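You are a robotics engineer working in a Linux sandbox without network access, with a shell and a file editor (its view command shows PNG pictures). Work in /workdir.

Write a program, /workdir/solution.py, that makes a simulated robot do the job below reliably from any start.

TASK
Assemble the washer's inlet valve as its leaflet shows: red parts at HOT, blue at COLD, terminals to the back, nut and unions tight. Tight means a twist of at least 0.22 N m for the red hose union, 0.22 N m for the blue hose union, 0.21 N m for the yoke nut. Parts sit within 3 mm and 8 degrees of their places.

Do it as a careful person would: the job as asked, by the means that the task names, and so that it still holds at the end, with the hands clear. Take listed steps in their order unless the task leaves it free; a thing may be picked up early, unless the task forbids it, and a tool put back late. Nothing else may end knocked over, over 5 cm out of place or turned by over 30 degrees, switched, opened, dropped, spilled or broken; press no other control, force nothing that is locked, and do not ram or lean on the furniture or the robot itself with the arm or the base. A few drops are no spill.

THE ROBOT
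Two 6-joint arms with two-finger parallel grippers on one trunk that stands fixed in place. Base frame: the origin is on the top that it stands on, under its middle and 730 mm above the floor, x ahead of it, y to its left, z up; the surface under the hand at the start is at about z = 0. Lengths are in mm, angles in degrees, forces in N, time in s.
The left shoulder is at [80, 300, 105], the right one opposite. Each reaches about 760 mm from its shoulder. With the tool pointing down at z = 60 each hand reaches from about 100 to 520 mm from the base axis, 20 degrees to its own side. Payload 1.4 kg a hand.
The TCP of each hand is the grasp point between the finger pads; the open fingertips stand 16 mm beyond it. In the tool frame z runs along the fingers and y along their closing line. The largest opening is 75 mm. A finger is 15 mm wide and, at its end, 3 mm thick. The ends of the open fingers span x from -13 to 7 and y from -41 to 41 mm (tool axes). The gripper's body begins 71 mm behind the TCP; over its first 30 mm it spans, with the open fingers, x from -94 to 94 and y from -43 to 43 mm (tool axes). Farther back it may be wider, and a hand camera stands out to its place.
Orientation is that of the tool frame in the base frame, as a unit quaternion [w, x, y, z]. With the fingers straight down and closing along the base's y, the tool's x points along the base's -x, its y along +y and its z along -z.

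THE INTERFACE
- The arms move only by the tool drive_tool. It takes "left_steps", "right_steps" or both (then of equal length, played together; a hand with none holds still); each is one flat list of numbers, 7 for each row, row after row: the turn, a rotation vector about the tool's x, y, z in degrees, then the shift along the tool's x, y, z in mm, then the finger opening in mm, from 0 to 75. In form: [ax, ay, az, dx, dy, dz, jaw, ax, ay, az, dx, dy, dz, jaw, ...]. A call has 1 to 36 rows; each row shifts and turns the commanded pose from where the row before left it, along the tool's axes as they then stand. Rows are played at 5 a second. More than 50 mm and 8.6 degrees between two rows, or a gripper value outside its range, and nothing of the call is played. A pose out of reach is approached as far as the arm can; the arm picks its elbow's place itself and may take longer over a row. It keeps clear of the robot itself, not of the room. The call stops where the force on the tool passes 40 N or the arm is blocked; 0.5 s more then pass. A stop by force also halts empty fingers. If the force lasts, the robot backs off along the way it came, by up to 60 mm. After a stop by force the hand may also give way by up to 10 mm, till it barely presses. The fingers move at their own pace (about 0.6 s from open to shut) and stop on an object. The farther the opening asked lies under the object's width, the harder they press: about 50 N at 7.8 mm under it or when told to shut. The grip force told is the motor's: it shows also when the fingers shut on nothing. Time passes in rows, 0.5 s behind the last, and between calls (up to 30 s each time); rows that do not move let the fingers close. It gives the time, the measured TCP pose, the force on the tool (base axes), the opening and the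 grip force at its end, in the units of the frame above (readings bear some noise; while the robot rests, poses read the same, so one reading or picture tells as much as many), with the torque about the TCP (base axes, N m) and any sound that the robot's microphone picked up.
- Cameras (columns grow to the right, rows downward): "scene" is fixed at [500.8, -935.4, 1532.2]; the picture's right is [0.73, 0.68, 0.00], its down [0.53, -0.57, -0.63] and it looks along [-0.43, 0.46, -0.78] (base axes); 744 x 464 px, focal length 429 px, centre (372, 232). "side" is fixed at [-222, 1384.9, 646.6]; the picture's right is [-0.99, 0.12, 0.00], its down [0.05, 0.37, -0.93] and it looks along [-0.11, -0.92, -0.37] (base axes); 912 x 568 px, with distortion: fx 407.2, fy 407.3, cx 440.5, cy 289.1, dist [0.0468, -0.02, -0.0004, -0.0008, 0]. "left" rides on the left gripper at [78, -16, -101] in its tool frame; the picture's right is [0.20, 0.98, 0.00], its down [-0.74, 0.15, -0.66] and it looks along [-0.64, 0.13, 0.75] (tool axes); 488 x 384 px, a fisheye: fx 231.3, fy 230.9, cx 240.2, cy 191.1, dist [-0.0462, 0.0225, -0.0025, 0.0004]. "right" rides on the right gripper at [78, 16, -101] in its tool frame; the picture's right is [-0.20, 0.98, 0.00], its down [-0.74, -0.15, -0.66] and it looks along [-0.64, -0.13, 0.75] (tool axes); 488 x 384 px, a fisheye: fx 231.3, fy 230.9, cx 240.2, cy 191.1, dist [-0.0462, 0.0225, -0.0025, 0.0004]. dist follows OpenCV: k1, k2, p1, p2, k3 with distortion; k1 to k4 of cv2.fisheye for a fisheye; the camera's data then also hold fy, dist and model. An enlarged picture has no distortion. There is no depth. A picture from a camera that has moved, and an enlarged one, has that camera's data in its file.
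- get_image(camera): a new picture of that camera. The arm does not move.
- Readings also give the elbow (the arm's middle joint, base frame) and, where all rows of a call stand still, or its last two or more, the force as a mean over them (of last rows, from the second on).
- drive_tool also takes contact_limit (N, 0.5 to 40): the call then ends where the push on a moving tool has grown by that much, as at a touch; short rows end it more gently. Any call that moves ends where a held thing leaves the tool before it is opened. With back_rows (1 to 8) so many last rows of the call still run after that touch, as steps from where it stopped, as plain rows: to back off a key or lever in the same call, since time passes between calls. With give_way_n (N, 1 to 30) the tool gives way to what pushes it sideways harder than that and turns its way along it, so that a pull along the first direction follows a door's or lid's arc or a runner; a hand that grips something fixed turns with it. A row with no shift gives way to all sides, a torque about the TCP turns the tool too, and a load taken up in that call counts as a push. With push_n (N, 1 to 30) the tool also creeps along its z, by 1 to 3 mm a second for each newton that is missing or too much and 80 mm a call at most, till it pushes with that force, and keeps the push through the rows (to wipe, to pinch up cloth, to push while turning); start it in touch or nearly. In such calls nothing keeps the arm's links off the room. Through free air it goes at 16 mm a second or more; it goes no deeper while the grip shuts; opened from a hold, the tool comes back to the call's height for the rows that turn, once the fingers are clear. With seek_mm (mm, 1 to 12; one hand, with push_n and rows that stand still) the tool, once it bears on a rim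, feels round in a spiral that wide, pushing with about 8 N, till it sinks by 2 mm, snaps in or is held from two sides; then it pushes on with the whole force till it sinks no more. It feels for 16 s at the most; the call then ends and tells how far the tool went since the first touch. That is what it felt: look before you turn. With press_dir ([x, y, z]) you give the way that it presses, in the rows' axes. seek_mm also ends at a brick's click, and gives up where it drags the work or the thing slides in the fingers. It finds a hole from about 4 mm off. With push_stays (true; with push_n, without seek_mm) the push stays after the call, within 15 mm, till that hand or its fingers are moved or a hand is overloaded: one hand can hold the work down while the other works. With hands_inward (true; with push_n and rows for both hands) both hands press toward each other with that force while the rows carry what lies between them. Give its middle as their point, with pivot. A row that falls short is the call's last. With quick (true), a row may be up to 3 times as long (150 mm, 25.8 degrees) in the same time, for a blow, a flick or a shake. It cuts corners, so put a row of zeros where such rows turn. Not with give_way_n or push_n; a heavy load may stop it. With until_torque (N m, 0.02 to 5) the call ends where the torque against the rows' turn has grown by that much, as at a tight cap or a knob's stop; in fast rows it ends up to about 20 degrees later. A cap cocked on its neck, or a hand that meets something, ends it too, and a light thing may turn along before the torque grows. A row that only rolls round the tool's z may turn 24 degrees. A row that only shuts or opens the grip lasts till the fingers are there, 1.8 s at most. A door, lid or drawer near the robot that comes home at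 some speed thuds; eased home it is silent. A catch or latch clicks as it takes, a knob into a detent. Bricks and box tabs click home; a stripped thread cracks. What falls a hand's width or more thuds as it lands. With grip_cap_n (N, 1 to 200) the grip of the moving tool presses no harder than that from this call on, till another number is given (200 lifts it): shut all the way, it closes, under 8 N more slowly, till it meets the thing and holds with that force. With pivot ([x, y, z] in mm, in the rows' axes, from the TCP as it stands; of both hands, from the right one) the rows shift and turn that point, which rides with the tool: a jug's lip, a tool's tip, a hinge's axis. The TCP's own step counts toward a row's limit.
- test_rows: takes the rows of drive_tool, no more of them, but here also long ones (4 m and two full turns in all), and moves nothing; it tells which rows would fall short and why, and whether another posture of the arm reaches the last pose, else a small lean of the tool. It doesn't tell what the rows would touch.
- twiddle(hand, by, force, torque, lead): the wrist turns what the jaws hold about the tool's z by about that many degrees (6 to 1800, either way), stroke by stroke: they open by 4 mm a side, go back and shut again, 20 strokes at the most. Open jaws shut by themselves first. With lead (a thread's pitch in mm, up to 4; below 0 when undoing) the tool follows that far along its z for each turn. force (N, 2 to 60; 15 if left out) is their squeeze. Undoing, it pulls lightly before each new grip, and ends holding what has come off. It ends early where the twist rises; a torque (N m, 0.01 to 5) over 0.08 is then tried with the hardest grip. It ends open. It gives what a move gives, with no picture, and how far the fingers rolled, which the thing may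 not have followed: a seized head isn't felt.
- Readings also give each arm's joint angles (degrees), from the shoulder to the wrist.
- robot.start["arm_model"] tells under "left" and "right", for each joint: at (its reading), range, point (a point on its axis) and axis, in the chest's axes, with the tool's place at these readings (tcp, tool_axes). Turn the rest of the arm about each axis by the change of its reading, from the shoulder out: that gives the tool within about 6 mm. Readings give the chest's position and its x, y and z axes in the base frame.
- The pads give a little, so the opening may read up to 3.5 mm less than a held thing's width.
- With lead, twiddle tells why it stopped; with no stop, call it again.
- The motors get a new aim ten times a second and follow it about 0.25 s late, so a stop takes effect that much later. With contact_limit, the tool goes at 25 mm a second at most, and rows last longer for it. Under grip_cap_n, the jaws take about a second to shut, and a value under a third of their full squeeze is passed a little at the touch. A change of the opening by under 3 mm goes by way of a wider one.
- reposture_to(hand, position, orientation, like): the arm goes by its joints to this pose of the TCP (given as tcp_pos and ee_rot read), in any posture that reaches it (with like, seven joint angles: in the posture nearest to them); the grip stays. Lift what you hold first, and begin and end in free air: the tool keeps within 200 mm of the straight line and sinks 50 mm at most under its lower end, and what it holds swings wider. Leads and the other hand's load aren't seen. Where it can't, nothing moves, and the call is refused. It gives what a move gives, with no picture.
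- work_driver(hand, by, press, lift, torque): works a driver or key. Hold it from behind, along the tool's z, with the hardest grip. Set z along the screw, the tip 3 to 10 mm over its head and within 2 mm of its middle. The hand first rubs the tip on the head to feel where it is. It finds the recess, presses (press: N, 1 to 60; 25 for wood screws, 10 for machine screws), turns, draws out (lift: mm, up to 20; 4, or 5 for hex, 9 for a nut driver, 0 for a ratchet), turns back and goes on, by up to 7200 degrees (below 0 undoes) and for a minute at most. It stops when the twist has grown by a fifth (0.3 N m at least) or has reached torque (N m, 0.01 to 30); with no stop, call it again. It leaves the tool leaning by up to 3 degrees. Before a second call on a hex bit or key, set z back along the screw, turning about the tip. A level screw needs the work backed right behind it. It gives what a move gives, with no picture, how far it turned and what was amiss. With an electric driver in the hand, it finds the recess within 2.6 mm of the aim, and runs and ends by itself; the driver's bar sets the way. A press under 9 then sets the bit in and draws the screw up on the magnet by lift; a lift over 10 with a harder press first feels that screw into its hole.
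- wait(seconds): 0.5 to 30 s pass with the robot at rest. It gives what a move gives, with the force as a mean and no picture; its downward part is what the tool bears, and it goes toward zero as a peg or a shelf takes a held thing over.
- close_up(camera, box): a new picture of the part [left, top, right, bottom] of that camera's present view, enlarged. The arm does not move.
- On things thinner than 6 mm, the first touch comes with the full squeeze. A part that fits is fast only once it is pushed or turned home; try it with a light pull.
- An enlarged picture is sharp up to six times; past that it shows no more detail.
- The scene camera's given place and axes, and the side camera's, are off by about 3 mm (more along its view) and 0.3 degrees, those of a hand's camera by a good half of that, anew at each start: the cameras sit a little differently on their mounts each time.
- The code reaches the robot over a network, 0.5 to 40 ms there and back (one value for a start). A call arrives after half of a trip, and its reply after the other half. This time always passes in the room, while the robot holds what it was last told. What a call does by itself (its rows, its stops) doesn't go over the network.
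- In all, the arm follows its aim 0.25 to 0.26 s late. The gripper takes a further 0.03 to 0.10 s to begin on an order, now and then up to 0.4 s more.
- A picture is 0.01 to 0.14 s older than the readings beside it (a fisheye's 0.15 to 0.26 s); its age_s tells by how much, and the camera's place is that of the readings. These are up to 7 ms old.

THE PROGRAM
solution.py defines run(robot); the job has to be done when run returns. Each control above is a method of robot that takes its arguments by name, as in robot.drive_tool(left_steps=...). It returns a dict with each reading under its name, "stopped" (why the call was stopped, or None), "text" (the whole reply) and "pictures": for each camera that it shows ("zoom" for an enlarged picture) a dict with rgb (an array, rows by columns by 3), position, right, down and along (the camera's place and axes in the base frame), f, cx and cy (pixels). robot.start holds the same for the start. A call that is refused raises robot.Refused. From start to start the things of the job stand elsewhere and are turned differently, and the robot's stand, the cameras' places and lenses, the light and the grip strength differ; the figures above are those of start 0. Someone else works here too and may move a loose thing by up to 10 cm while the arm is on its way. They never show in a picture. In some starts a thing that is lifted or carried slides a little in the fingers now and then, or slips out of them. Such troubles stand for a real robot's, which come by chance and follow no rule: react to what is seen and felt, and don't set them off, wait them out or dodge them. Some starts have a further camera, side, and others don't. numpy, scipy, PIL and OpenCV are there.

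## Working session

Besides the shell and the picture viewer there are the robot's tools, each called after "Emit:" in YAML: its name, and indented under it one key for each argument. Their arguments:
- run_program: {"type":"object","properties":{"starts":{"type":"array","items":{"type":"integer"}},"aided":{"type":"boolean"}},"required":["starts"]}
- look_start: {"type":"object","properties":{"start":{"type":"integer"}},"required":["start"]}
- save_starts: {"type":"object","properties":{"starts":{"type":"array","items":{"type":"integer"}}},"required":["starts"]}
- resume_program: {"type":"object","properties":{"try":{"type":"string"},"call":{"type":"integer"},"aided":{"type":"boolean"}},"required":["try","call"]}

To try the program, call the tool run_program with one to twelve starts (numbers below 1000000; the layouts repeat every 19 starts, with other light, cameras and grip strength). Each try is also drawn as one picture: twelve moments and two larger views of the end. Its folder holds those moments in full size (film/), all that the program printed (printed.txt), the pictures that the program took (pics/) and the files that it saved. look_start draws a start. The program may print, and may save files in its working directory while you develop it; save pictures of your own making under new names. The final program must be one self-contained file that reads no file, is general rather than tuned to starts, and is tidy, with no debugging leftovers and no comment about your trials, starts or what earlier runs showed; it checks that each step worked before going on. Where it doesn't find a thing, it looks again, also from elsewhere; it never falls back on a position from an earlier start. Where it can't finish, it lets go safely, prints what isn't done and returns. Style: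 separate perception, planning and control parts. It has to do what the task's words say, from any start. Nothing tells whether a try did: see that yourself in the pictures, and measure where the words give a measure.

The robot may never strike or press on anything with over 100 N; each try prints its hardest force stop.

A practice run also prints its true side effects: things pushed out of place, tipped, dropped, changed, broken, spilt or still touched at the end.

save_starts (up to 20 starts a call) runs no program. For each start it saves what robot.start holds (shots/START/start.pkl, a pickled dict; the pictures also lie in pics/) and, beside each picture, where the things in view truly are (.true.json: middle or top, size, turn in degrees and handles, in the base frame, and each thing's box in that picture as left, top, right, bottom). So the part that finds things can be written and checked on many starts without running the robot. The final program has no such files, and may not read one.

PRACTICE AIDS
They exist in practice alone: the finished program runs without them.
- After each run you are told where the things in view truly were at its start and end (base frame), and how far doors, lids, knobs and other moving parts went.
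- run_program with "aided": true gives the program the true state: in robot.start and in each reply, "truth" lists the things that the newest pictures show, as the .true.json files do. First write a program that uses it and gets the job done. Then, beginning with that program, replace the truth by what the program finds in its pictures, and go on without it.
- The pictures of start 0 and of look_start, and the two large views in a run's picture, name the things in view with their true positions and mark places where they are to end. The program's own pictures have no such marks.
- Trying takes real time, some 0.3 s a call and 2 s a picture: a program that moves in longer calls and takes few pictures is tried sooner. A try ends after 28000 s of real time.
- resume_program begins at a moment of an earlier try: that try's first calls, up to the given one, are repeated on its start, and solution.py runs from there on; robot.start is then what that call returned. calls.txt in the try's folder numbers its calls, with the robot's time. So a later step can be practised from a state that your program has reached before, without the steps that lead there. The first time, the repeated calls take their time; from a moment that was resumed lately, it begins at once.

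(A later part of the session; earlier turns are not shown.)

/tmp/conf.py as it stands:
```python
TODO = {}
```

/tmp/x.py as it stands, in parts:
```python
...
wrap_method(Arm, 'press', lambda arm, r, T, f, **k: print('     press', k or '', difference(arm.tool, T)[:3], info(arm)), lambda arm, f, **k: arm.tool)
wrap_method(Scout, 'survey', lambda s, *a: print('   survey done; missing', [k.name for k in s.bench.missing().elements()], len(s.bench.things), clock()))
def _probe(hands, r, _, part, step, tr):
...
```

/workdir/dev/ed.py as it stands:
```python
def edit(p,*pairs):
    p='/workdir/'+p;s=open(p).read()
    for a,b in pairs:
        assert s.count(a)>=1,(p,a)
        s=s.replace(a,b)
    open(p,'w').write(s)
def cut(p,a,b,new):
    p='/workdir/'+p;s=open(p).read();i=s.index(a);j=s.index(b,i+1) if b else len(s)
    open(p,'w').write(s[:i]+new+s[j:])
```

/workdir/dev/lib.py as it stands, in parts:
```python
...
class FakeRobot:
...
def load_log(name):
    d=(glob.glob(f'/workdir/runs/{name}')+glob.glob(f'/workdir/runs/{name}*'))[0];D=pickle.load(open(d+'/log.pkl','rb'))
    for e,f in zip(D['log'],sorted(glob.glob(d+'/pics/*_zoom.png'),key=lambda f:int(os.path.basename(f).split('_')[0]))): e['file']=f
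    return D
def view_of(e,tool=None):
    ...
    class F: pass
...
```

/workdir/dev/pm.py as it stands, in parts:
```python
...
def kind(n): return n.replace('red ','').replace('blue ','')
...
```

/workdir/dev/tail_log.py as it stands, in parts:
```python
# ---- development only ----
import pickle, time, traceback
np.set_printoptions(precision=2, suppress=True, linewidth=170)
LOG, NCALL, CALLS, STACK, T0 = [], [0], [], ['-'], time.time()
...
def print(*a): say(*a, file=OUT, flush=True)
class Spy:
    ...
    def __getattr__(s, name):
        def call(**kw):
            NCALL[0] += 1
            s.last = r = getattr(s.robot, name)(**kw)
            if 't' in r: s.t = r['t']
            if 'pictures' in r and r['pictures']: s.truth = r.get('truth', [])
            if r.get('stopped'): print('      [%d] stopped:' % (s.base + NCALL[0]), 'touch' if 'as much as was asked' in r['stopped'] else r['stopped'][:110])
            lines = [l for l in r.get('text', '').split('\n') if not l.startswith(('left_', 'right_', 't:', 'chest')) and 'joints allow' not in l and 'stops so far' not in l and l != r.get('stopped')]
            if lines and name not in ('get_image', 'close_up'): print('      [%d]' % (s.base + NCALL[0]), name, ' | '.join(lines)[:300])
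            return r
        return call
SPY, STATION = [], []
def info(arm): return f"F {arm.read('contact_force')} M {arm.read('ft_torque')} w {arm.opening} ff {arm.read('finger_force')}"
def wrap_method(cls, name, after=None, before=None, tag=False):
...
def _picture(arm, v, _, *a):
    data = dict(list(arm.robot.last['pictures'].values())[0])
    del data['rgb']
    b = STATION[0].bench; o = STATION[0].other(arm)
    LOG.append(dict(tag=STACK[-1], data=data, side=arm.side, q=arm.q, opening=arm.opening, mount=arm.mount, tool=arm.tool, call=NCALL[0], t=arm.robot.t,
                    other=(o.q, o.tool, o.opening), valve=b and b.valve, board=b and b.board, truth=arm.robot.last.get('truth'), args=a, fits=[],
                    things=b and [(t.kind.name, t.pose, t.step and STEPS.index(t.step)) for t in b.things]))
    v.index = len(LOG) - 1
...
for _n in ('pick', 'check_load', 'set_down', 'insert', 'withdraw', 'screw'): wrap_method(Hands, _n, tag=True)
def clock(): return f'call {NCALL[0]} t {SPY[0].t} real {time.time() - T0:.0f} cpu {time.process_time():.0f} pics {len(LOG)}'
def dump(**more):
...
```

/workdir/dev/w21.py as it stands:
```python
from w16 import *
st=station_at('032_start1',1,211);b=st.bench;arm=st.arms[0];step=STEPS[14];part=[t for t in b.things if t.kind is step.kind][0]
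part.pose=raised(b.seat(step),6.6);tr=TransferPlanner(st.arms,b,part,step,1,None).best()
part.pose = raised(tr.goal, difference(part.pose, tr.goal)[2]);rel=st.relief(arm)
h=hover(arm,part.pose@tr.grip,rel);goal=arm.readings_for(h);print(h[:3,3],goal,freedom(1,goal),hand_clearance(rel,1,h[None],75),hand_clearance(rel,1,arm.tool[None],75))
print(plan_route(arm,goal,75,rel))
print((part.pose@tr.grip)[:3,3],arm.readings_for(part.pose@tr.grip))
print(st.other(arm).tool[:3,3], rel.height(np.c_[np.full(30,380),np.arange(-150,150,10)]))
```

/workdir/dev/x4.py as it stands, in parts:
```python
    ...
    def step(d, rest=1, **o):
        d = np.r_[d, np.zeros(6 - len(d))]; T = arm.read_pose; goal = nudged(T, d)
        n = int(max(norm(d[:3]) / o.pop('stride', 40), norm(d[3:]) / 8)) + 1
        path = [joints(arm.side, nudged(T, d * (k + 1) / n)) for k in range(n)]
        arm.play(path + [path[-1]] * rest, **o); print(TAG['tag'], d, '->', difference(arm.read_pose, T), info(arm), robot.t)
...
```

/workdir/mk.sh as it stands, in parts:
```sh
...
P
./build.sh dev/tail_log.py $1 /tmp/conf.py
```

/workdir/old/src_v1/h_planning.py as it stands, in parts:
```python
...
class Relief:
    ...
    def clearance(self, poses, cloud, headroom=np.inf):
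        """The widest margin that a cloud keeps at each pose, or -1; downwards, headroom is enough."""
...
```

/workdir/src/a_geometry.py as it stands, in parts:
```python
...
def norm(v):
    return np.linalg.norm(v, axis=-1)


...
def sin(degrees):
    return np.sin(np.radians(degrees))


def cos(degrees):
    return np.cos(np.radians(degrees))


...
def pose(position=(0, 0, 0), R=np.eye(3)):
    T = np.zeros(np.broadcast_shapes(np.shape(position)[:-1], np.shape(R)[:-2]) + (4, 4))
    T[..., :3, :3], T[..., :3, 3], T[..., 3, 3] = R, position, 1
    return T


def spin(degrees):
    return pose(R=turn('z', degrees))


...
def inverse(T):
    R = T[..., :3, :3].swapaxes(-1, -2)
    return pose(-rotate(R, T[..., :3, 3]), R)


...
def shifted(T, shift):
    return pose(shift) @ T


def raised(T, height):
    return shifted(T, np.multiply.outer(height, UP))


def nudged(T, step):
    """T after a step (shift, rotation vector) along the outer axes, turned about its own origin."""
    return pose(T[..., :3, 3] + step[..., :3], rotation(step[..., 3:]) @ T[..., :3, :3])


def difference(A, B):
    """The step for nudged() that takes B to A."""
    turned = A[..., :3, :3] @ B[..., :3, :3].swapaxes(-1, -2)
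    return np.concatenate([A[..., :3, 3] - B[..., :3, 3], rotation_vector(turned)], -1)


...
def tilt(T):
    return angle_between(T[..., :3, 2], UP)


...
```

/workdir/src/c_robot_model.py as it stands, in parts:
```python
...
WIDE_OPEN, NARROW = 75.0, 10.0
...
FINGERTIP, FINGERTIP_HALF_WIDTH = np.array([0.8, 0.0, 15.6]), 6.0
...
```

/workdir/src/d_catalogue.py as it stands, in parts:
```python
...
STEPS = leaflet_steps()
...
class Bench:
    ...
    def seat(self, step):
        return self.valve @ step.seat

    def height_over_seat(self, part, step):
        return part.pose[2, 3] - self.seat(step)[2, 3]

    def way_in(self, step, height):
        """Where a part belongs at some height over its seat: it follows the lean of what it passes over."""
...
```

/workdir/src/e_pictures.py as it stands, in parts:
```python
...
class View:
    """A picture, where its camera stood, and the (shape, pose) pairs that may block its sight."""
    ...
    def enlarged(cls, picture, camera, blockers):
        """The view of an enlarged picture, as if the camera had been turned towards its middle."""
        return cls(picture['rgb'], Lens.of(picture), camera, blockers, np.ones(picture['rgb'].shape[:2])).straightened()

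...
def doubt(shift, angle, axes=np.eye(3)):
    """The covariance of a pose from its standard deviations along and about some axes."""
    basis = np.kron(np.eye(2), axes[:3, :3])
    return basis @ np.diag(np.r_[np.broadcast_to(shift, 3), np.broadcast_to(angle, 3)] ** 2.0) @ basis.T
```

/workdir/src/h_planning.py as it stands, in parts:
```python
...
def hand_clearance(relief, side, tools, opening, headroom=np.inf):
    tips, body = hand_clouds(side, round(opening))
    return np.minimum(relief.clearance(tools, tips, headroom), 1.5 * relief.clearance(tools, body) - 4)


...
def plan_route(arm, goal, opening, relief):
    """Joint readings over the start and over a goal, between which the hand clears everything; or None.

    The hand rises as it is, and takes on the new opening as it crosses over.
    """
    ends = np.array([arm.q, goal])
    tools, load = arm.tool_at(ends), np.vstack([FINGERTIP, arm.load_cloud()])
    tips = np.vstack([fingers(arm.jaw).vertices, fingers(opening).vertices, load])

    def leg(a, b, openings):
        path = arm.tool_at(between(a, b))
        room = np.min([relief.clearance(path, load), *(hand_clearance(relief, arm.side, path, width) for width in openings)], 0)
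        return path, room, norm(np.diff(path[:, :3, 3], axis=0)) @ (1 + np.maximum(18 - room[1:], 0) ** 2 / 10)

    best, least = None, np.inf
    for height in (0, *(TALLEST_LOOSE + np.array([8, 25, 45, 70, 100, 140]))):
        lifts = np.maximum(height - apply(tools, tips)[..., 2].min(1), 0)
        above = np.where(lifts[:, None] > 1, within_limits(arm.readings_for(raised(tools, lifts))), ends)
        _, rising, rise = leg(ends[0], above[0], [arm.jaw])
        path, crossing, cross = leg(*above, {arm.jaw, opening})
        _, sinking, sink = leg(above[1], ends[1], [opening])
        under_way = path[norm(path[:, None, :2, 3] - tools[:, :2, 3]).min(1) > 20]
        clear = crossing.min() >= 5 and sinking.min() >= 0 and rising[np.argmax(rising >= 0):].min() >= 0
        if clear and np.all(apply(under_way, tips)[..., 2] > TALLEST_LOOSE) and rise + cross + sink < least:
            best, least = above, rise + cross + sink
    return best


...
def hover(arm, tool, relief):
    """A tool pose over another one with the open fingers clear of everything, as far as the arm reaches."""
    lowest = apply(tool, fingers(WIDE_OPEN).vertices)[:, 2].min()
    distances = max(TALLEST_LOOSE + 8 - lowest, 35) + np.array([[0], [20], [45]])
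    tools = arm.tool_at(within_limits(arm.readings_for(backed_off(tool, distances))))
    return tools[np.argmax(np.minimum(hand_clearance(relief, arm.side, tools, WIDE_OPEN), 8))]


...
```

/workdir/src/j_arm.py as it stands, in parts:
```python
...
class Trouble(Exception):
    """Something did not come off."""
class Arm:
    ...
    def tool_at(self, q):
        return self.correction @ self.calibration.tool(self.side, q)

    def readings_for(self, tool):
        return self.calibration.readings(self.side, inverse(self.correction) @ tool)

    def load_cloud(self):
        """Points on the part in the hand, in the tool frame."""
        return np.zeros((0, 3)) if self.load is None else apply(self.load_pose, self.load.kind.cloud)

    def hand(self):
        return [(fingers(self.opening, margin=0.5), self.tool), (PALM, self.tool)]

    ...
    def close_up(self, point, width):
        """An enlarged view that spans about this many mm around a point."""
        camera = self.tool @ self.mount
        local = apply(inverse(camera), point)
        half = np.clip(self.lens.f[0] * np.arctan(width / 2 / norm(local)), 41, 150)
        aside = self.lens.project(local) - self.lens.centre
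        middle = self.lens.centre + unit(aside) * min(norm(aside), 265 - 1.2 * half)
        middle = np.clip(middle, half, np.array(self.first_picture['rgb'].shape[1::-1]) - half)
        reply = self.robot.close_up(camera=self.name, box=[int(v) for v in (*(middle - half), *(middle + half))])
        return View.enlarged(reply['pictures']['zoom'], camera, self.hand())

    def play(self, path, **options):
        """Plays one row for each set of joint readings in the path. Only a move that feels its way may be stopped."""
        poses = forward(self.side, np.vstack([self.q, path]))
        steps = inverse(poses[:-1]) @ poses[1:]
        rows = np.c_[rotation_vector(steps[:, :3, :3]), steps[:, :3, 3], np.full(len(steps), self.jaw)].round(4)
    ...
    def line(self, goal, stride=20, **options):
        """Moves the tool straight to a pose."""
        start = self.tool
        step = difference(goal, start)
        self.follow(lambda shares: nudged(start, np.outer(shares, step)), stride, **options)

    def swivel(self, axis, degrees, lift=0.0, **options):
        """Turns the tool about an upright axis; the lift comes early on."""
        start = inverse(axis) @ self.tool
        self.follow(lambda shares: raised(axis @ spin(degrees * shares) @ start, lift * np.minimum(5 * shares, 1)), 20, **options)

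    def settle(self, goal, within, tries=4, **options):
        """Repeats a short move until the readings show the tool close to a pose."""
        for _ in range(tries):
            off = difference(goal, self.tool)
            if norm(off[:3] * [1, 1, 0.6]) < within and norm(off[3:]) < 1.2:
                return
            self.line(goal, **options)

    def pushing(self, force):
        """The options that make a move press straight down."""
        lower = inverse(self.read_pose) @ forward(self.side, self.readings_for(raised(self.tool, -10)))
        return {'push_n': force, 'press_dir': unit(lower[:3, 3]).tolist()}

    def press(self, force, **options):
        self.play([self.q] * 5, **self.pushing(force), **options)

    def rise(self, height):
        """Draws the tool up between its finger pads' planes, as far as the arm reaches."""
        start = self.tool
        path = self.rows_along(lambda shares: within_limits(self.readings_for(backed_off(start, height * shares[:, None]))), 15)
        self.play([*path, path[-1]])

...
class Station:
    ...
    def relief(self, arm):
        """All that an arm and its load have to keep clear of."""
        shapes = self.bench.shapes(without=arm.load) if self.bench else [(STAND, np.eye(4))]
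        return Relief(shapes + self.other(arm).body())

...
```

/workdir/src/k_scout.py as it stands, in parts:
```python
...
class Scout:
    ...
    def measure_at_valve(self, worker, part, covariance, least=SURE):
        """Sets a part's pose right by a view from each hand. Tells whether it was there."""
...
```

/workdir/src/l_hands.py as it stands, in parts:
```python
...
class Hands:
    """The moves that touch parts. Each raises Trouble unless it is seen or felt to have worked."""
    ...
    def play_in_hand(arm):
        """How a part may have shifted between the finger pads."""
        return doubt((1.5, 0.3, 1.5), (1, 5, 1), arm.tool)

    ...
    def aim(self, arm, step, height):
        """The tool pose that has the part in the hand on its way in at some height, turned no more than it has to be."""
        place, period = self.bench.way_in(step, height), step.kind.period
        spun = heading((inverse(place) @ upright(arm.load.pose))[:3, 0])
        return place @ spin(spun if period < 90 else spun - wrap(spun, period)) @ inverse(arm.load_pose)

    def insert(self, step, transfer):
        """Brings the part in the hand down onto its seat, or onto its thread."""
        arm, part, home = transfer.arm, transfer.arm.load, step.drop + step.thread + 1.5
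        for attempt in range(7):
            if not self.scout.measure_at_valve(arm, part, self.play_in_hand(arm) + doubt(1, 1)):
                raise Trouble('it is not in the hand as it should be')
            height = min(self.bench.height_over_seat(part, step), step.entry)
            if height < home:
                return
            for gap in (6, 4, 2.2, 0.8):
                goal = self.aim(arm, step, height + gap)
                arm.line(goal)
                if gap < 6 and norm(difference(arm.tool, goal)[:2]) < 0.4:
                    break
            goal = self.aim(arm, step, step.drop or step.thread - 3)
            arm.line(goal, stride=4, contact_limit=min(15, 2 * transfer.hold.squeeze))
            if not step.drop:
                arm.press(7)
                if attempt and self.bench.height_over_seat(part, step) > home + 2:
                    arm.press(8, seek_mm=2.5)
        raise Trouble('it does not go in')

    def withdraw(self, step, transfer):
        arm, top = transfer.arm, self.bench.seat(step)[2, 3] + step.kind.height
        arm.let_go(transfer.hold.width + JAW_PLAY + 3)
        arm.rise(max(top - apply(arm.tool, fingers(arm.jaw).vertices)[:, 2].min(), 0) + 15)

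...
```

View /tmp/m.png

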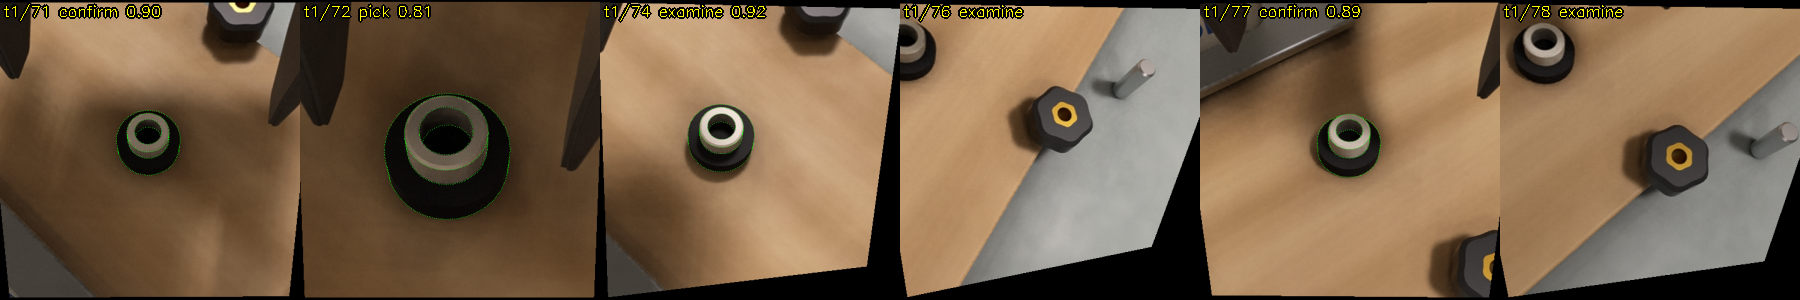

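```bash
cd /workdir/dev; export OMP_NUM_THREADS=1 OPENBLAS_NUM_THREADS=1; python3 - <<'E'
from ed import *
edit('src/j_arm.py',
('''        """An enlarged view that spans about this many mm around a point."""
''','''        """An enlarged view that spans about this many mm around a point. A box too near the rim isn't enlarged."""
'''),
('''        middle = np.clip(middle, half, np.array(self.first_picture['rgb'].shape[1::-1]) - half)
        reply = self.robot.close_up(camera=self.name, box=[int(v) for v in (*(middle - half), *(middle + half))])
        return View.enlarged(reply['pictures']['zoom'], camera, self.hand())
''','''        middle = np.clip(middle, half, np.array(self.first_picture['rgb'].shape[1::-1]) - half)
        for _ in range(6):
            reply = self.robot.close_up(camera=self.name, box=[int(v) for v in (*(middle - half), *(middle + half))])
            if reply['pictures']['zoom']['f'] > 0.65 * self.lens.f[0]:
                break
            middle, half = middle + 0.1 * (self.lens.centre - middle), 0.95 * half
        return View.enlarged(reply['pictures']['zoom'], camera, self.hand())
'''),
('''    def rise(self, height):
''','''    def wriggle(self, step, twist, force):
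        """Makes a small step for nudged() while pressing down, and twists the load to and fro so that it slides."""
        shares, axis = np.linspace(0, 1, 13)[1:], pose(self.load.pose[:3, 3])
        twists = axis @ spin(twist * sin(1080 * shares)) @ inverse(axis)
        path = self.readings_for(twists @ nudged(self.tool, np.outer(np.minimum(1.5 * shares, 1), step)))
        self.play([*path, path[-1]], **self.pushing(force))

    def rise(self, height):
'''))
edit('src/h_planning.py',
('''    tools, load = arm.tool_at(ends), np.vstack([FINGERTIP, arm.load_cloud()])
''','''    tools, load = arm.tool_at(ends), arm.load_cloud()
'''),
('''    return tools[np.argmax(np.minimum(hand_clearance(relief, arm.side, tools, WIDE_OPEN), 8))]
''','''    room = np.minimum(hand_clearance(relief, arm.side, tools, WIDE_OPEN), relief.clearance(tools, FINGERTIP[None]) + 5)
    return tools[np.argmax(np.minimum(room, 8))]
'''))
cut('src/l_hands.py','    def insert(self, step, transfer):','    def withdraw(','''    def gauge(self, arm, step):
        """Looks at the part in the hand, and tells its height over its seat."""
        if not self.scout.measure_at_valve(arm, arm.load, self.play_in_hand(arm) + doubt(1, 1)):
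            raise Trouble('it is not in the hand as it should be')
        return self.bench.height_over_seat(arm.load, step)

    def lower(self, step, transfer, ledge):
        """Lines the part in the hand up over a ledge on its way in, and lowers it till it bears on something."""
        arm = transfer.arm
        for gap in (6, 4, 2.2, 0.8):
            goal = self.aim(arm, step, ledge + gap)
            arm.line(goal)
            if gap < 6 and norm(difference(arm.tool, goal)[:2]) < 0.4:
                break
        arm.line(self.aim(arm, step, step.drop or step.thread - 3), stride=4, contact_limit=min(15, 2 * transfer.hold.squeeze))
        if not step.drop:
            arm.press(6)

    def insert(self, step, transfer):
        """Brings the part in the hand down onto its seat, or onto its thread."""
        arm, ledge = transfer.arm, step.entry
        for _ in range(5):
            self.gauge(arm, step)
            self.lower(step, transfer, ledge)
            for wriggles_left in range(0 if step.drop else 4, -1, -1):
                ledge = min(self.gauge(arm, step), step.entry)
                if ledge < step.drop + step.thread + 1.5:
                    return
                if wriggles_left:
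                    way = difference(self.aim(arm, step, ledge), arm.tool) * [1, 1, 0, 1, 1, 1]
                    arm.wriggle(way / max(norm(way[:2]) / 3, norm(way[3:]) / 3, 1), min(7, 200 / step.kind.shape.radius), 4)
            arm.settle(self.aim(arm, step, ledge + 7), 1.5)
        raise Trouble('it does not go in')

''')
edit('dev/x6.py',("wrap_method(Scout, 'survey'","wrap_method(Hands, 'gauge', lambda h, r, _, arm, step: print('    gauge', round(r, 1), difference(arm.load.pose, h.bench.way_in(step, r))[:2], round(tilt(arm.load.pose), 1)))\nwrap_method(Arm, 'wriggle', lambda arm, r, T, *a: print('     wriggle', a[0], difference(arm.tool, T)[:3], info(arm)), lambda arm, *a: arm.tool)\nwrap_method(Scout, 'survey'"))
edit('dev/tail_log.py',("pics {len(LOG)}'","pics {len(LOG)} MB {resource.getrusage(0).ru_maxrss // 1000}'"),("import pickle, time, traceback","import pickle, resource, time, traceback"),
("            if 't' in r: s.t","            if name == 'close_up': ZOOMS[0] += 1\n            if 't' in r: s.t"),("SPY, STATION = [], []","SPY, STATION, ZOOMS = [], [], [0]"),("LOG.append(dict(tag=STACK[-1],","LOG.append(dict(zoom=ZOOMS[0] - 1, tag=STACK[-1],"))
edit('dev/lib.py',('''    for e,f in zip(D['log'],sorted(glob.glob(d+'/pics/*_zoom.png'),key=lambda f:int(os.path.basename(f).split('_')[0]))): e['file']=f
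''','''    F=sorted(glob.glob(d+'/pics/*_zoom.png'),key=lambda f:int(os.path.basename(f).split('_')[0]))
    for i,e in enumerate(D['log']): e['file']=F[e.get('zoom',i)]
'''))
E
cat ed.py; python3 w21.py | head -3; cat > x10.py <<'E'
def trials(hands, step, transfer):
    arm, part, bench = transfer.arm, transfer.arm.load, hands.bench
    gate = 14.5 if step.thread else 8.5
    rng = np.random.default_rng(1)
    def off(h): return difference(part.pose, bench.way_in(step, h))[:2]
    hands.gauge(arm, step)
    for gap in (6, 4, 2.2, 0.8): arm.line(hands.aim(arm, step, step.entry + gap))
    arm.line(hands.aim(arm, step, gate + 5), stride=4, contact_limit=15)
    for trial in range(TODO['n']):
        a = rng.uniform(0, 360); d = 1.3 * np.array([cos(a), sin(a), 0])
        arm.settle(hands.aim(arm, step, gate + 5), 1.5); arm.line(shifted(hands.aim(arm, step, gate + 2), d))
        arm.line(shifted(hands.aim(arm, step, step.thread - 3), d), stride=3, contact_limit=12)
        arm.press(6); out = []
        for k in range(6):
            h = hands.gauge(arm, step); out.append(f'{h:.1f}{off(h).round(1)}')
            if h < step.thread + 1.5 or k == 5: break
            way = difference(hands.aim(arm, step, h), arm.tool) * [1, 1, 0, 1, 1, 1]
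            arm.wriggle(way / max(norm(way[:2]) / 3, norm(way[3:]) / 3, 1), 7, 4)
        print('TRIAL', step.kind.name[-5:], k, *out)
        if step.thread: arm.swivel(bench.seat(step), 25)
        arm.line(raised(arm.tool, 8), stride=3)
        if step.thread: arm.swivel(bench.seat(step), -25)
_insert = Hands.insert
def insert(hands, step, transfer):
    if STEPS.index(step) in (4, 5, 14, 15): trials(hands, step, transfer)
    if STEPS.index(step) > 13: raise RuntimeError('done')
    _insert(hands, step, transfer)
Hands.insert = insert
E
cd ..; cat dev/x6.py dev/x10.py > /tmp/x.py; ./mk.sh /tmp/x.py "{'steps':[1,3,5,10,12,14],'n':12}"
```

```text
def edit(p,*pairs):
    p='/workdir/'+p;s=open(p).read()
    for a,b in pairs:
        assert s.count(a)>=1,(p,a)
        s=s.replace(a,b)
    open(p,'w').write(s)
def cut(p,a,b,new):
    p='/workdir/'+p;s=open(p).read();i=s.index(a);j=s.index(b,i+1) if b else len(s)
    open(p,'w').write(s[:i]+new+s[j:])
[383.71 168.16 141.43] [-17.81  17.67  80.    82.    -4.05 -92.56] 6.004359556984397 [18.] [18.]
[[-24.6   18.39  72.64  84.44 -10.63 -70.97]
 [-17.81  17.67  80.    82.    -4.05 -92.56]]
2265 solution.py
```

Emit:
run_program:
  starts: [2,5,18,14]
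  aided: true

```text
start 2: the program ran to its end; ended at 1328 s after 1164 calls; force stops 0; side effects: iv union0 is still touched; picture: runs/034_start2/film.png
truly, at the start (base frame, mm): diaphragm middle [501.0, 227.0, 20.0], turned -56.0 degrees; plunger middle [441.0, 174.0, 26.0], turned 0.0 degrees; plunger guide middle [222.0, 223.0, 35.0], turned -136.0 degrees; red coil middle [185.0, 11.0, 17.0], turned -123.0 degrees; strainer middle [250.0, 349.0, 28.0], turned -170.0 degrees; hose washer middle [289.0, 210.0, 22.0], turned -90.0 degrees; diaphragm middle [377.0, -372.0, 20.0], turned -69.0 degrees; plunger middle [519.0, -195.0, 26.0], turned 110.0 degrees; plunger guide middle [294.0, -359.0, 35.0], turned -114.0 degrees; blue coil middle [469.0, 357.0, 29.0], turned -80.0 degrees; strainer middle [271.0, -122.0, 28.0], turned -62.0 degrees; hose washer middle [289.0, -170.0, 22.0], turned -90.0 degrees; coil yoke middle [279.0, 95.0, 22.0], turned -90.0 degrees; red hose union middle [235.0, -236.0, 35.0], turned -109.0 degrees; blue hose union middle [311.0, 264.0, 35.0], turned 127.0 degrees; yoke nut middle [204.0, -130.0, 13.0], turned 58.0 degrees
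truly, at the end (base frame, mm): diaphragm middle [501.0, 227.0, 20.0], turned -56.0 degrees; plunger middle [441.0, 174.0, 26.0], turned 0.0 degrees; plunger guide middle [222.0, 223.0, 35.0], turned -136.0 degrees; red coil middle [185.0, 11.0, 17.0], turned -123.0 degrees; strainer middle [384.0, 51.0, 64.0], turned 112.0 degrees; hose washer middle [384.0, 52.0, 72.0], turned -143.0 degrees; diaphragm middle [451.0, -28.0, 48.0], turned 111.0 degrees; plunger middle [451.0, -28.0, 62.0], turned -172.0 degrees; plunger guide middle [451.0, -28.0, 71.0], turned -99.0 degrees; blue coil middle [470.0, 357.0, 29.0], turned -80.0 degrees; strainer middle [271.0, -122.0, 28.0], turned -62.0 degrees; hose washer middle [289.0, -170.0, 22.0], turned -90.0 degrees; coil yoke middle [279.0, 95.0, 22.0], turned -90.0 degrees; red hose union middle [384.0, 53.0, 93.0], turned -174.0 degrees; blue hose union middle [311.0, 264.0, 35.0], turned 127.0 degrees; yoke nut middle [204.0, -130.0, 11.0], turned 48.0 degrees

start 5: the program ran to its end; ended at 784 s after 683 calls; force stops 0; side effects: iv union0 is still touched; picture: runs/034_start5/film.png
truly, at the start (base frame, mm): diaphragm middle [172.0, 203.0, 20.0], turned 45.0 degrees; plunger middle [312.0, 455.0, 26.0], turned 177.0 degrees; plunger guide middle [295.0, 287.0, 35.0], turned -127.0 degrees; red coil middle [521.0, -253.0, 17.0], turned 119.0 degrees; strainer middle [481.0, 439.0, 28.0], turned -52.0 degrees; hose washer middle [239.0, 260.0, 22.0], turned -90.0 degrees; diaphragm middle [141.0, -66.0, 8.0], turned -53.0 degrees; plunger middle [409.0, -207.0, 26.0], turned -38.0 degrees; plunger guide middle [396.0, -265.0, 35.0], turned -112.0 degrees; blue coil middle [262.0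, 408.0, 29.0], turned -84.0 degrees; strainer middle [173.0, 100.0, 28.0], turned -62.0 degrees; coil yoke middle [229.0, 145.0, 22.0], turned -90.0 degrees; red hose union middle [192.0, -209.0, 35.0], turned -175.0 degrees; blue hose union middle [341.0, 395.0, 35.0], turned -61.0 degrees; yoke nut middle [244.0, 30.0, 21.0], turned -151.0 degrees; valve body middle [372.0, 70.0, 60.0], turned -90.0 degrees
truly, at the end (base frame, mm): diaphragm middle [172.0, 203.0, 20.0], turned 45.0 degrees; plunger middle [312.0, 455.0, 26.0], turned 177.0 degrees; plunger guide middle [295.0, 287.0, 35.0], turned -127.0 degrees; red coil middle [521.0, -253.0, 17.0], turned 119.0 degrees; strainer middle [316.0, 98.0, 64.0], turned -59.0 degrees; hose washer middle [316.0, 99.0, 72.0], turned -59.0 degrees; diaphragm middle [392.0, 26.0, 48.0], turned 161.0 degrees; plunger guide middle [392.0, 26.0, 71.0], turned -79.0 degrees; blue coil middle [263.0, 408.0, 29.0], turned -84.0 degrees; strainer middle [173.0, 100.0, 28.0], turned -62.0 degrees; hose washer middle [239.0, -120.0, 22.0], turned -90.0 degrees; coil yoke middle [229.0, 145.0, 22.0], turned -90.0 degrees; red hose union middle [316.0, 100.0, 93.0], turned 130.0 degrees; blue hose union middle [341.0, 395.0, 35.0], turned -61.0 degrees; yoke nut middle [244.0, 30.0, 21.0], turned -151.0 degrees; valve body middle [357.0, 60.0, 60.0], turned -79.0 degrees

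start 18: the program ran to its end; ended at 871 s after 754 calls; force stops 2, the hardest at 40 N; side effects: iv body is still touched; iv washer0 is still touched; picture: runs/034_start18/film.png
truly, at the start (base frame, mm): diaphragm middle [235.0, 75.0, 20.0], turned 153.0 degrees; plunger middle [432.0, 262.0, 26.0], turned -62.0 degrees; plunger guide middle [406.0, 326.0, 35.0], turned -60.0 degrees; red coil middle [495.0, -400.0, 29.0], turned -72.0 degrees; strainer middle [519.0, 112.0, 28.0], turned -102.0 degrees; hose washer middle [289.0, 110.0, 22.0], turned -90.0 degrees; diaphragm middle [202.0, -357.0, 14.0], turned 78.0 degrees; plunger middle [490.0, -247.0, 26.0], turned 126.0 degrees; plunger guide middle [422.0, -363.0, 35.0], turned 105.0 degrees; blue coil middle [327.0, 299.0, 29.0], turned 175.0 degrees; strainer middle [312.0, -465.0, 28.0], turned -178.0 degrees; hose washer middle [289.0, -270.0, 22.0], turned -90.0 degrees; coil yoke middle [279.0, -5.0, 22.0], turned -90.0 degrees; red hose union middle [392.0, -435.0, 35.0], turned 80.0 degrees; blue hose union middle [335.0, 177.0, 35.0], turned 59.0 degrees; yoke nut middle [285.0, -181.0, 21.0], turned 93.0 degrees
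truly, at the end (base frame, mm): diaphragm middle [235.0, 75.0, 20.0], turned 153.0 degrees; plunger middle [432.0, 262.0, 26.0], turned -62.0 degrees; plunger guide middle [406.0, 326.0, 35.0], turned -60.0 degrees; red coil middle [495.0, -400.0, 29.0], turned -72.0 degrees; strainer middle [397.0, -29.0, 64.0], turned -127.0 degrees; hose washer middle [436.0, -6.0, 53.0], turned -137.0 degrees; diaphragm middle [454.0, -116.0, 48.0], turned -87.0 degrees; plunger guide middle [454.0, -115.0, 71.0], turned 133.0 degrees; blue coil middle [327.0, 299.0, 29.0], turned 175.0 degrees; strainer middle [312.0, -465.0, 28.0], turned -178.0 degrees; hose washer middle [289.0, -270.0, 22.0], turned -90.0 degrees; coil yoke middle [279.0, -5.0, 22.0], turned -90.0 degrees; red hose union middle [392.0, -435.0, 35.0], turned 80.0 degrees; blue hose union middle [335.0, 177.0, 35.0], turned 59.0 degrees; yoke nut middle [285.0, -181.0, 21.0], turned 93.0 degrees; valve body middle [429.0, -75.0, 60.0], turned -92.0 degrees

start 14: the program ran to its end; ended at 900 s after 700 calls; force stops 0; side effects: none; picture: runs/034_start14/film.png
truly, at the start (base frame, mm): diaphragm middle [236.0, 370.0, 20.0], turned -2.0 degrees; plunger middle [247.0, 284.0, 26.0], turned -22.0 degrees; plunger guide middle [565.0, 341.0, 23.0], turned -62.0 degrees; red coil middle [219.0, 11.0, 29.0], turned 85.0 degrees; strainer middle [473.0, 268.0, 28.0], turned 42.0 degrees; hose washer middle [289.0, 260.0, 22.0], turned -90.0 degrees; diaphragm middle [275.0, -27.0, 20.0], turned 94.0 degrees; plunger middle [402.0, -256.0, 26.0], turned 66.0 degrees; plunger guide middle [515.0, -214.0, 35.0], turned 77.0 degrees; blue coil middle [365.0, 407.0, 29.0], turned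 54.0 degrees; strainer middle [498.0, -334.0, 28.0], turned 171.0 degrees; hose washer middle [289.0, -120.0, 22.0], turned -90.0 degrees; coil yoke middle [279.0, 145.0, 22.0], turned -90.0 degrees; red hose union middle [298.0, -175.0, 35.0], turned 39.0 degrees; blue hose union middle [193.0, 279.0, 28.0], turned -17.0 degrees; yoke nut middle [221.0, -74.0, 21.0], turned 85.0 degrees
truly, at the end (base frame, mm): diaphragm middle [236.0, 370.0, 20.0], turned -2.0 degrees; plunger middle [247.0, 284.0, 26.0], turned -22.0 degrees; plunger guide middle [565.0, 341.0, 23.0], turned -62.0 degrees; red coil middle [219.0, 11.0, 29.0], turned 85.0 degrees; strainer middle [371.0, 103.0, 64.0], turned 74.0 degrees; hose washer middle [372.0, 102.0, 72.0], turned 95.0 degrees; diaphragm middle [443.0, 28.0, 48.0], turned 76.0 degrees; plunger middle [443.0, 27.0, 62.0], turned 114.0 degrees; plunger guide middle [443.0, 28.0, 71.0], turned 124.0 degrees; blue coil middle [365.0, 408.0, 29.0], turned 54.0 degrees; strainer middle [498.0, -334.0, 28.0], turned 171.0 degrees; coil yoke middle [279.0, 145.0, 22.0], turned -90.0 degrees; red hose union middle [371.0, 103.0, 82.0], turned -81.0 degrees; blue hose union middle [193.0, 279.0, 27.0], turned -16.0 degrees; yoke nut middle [221.0, -74.0, 21.0], turned 85.0 degrees; dryer ball middle [282.0, -561.0, 26.0], turned -176.0 degrees
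```

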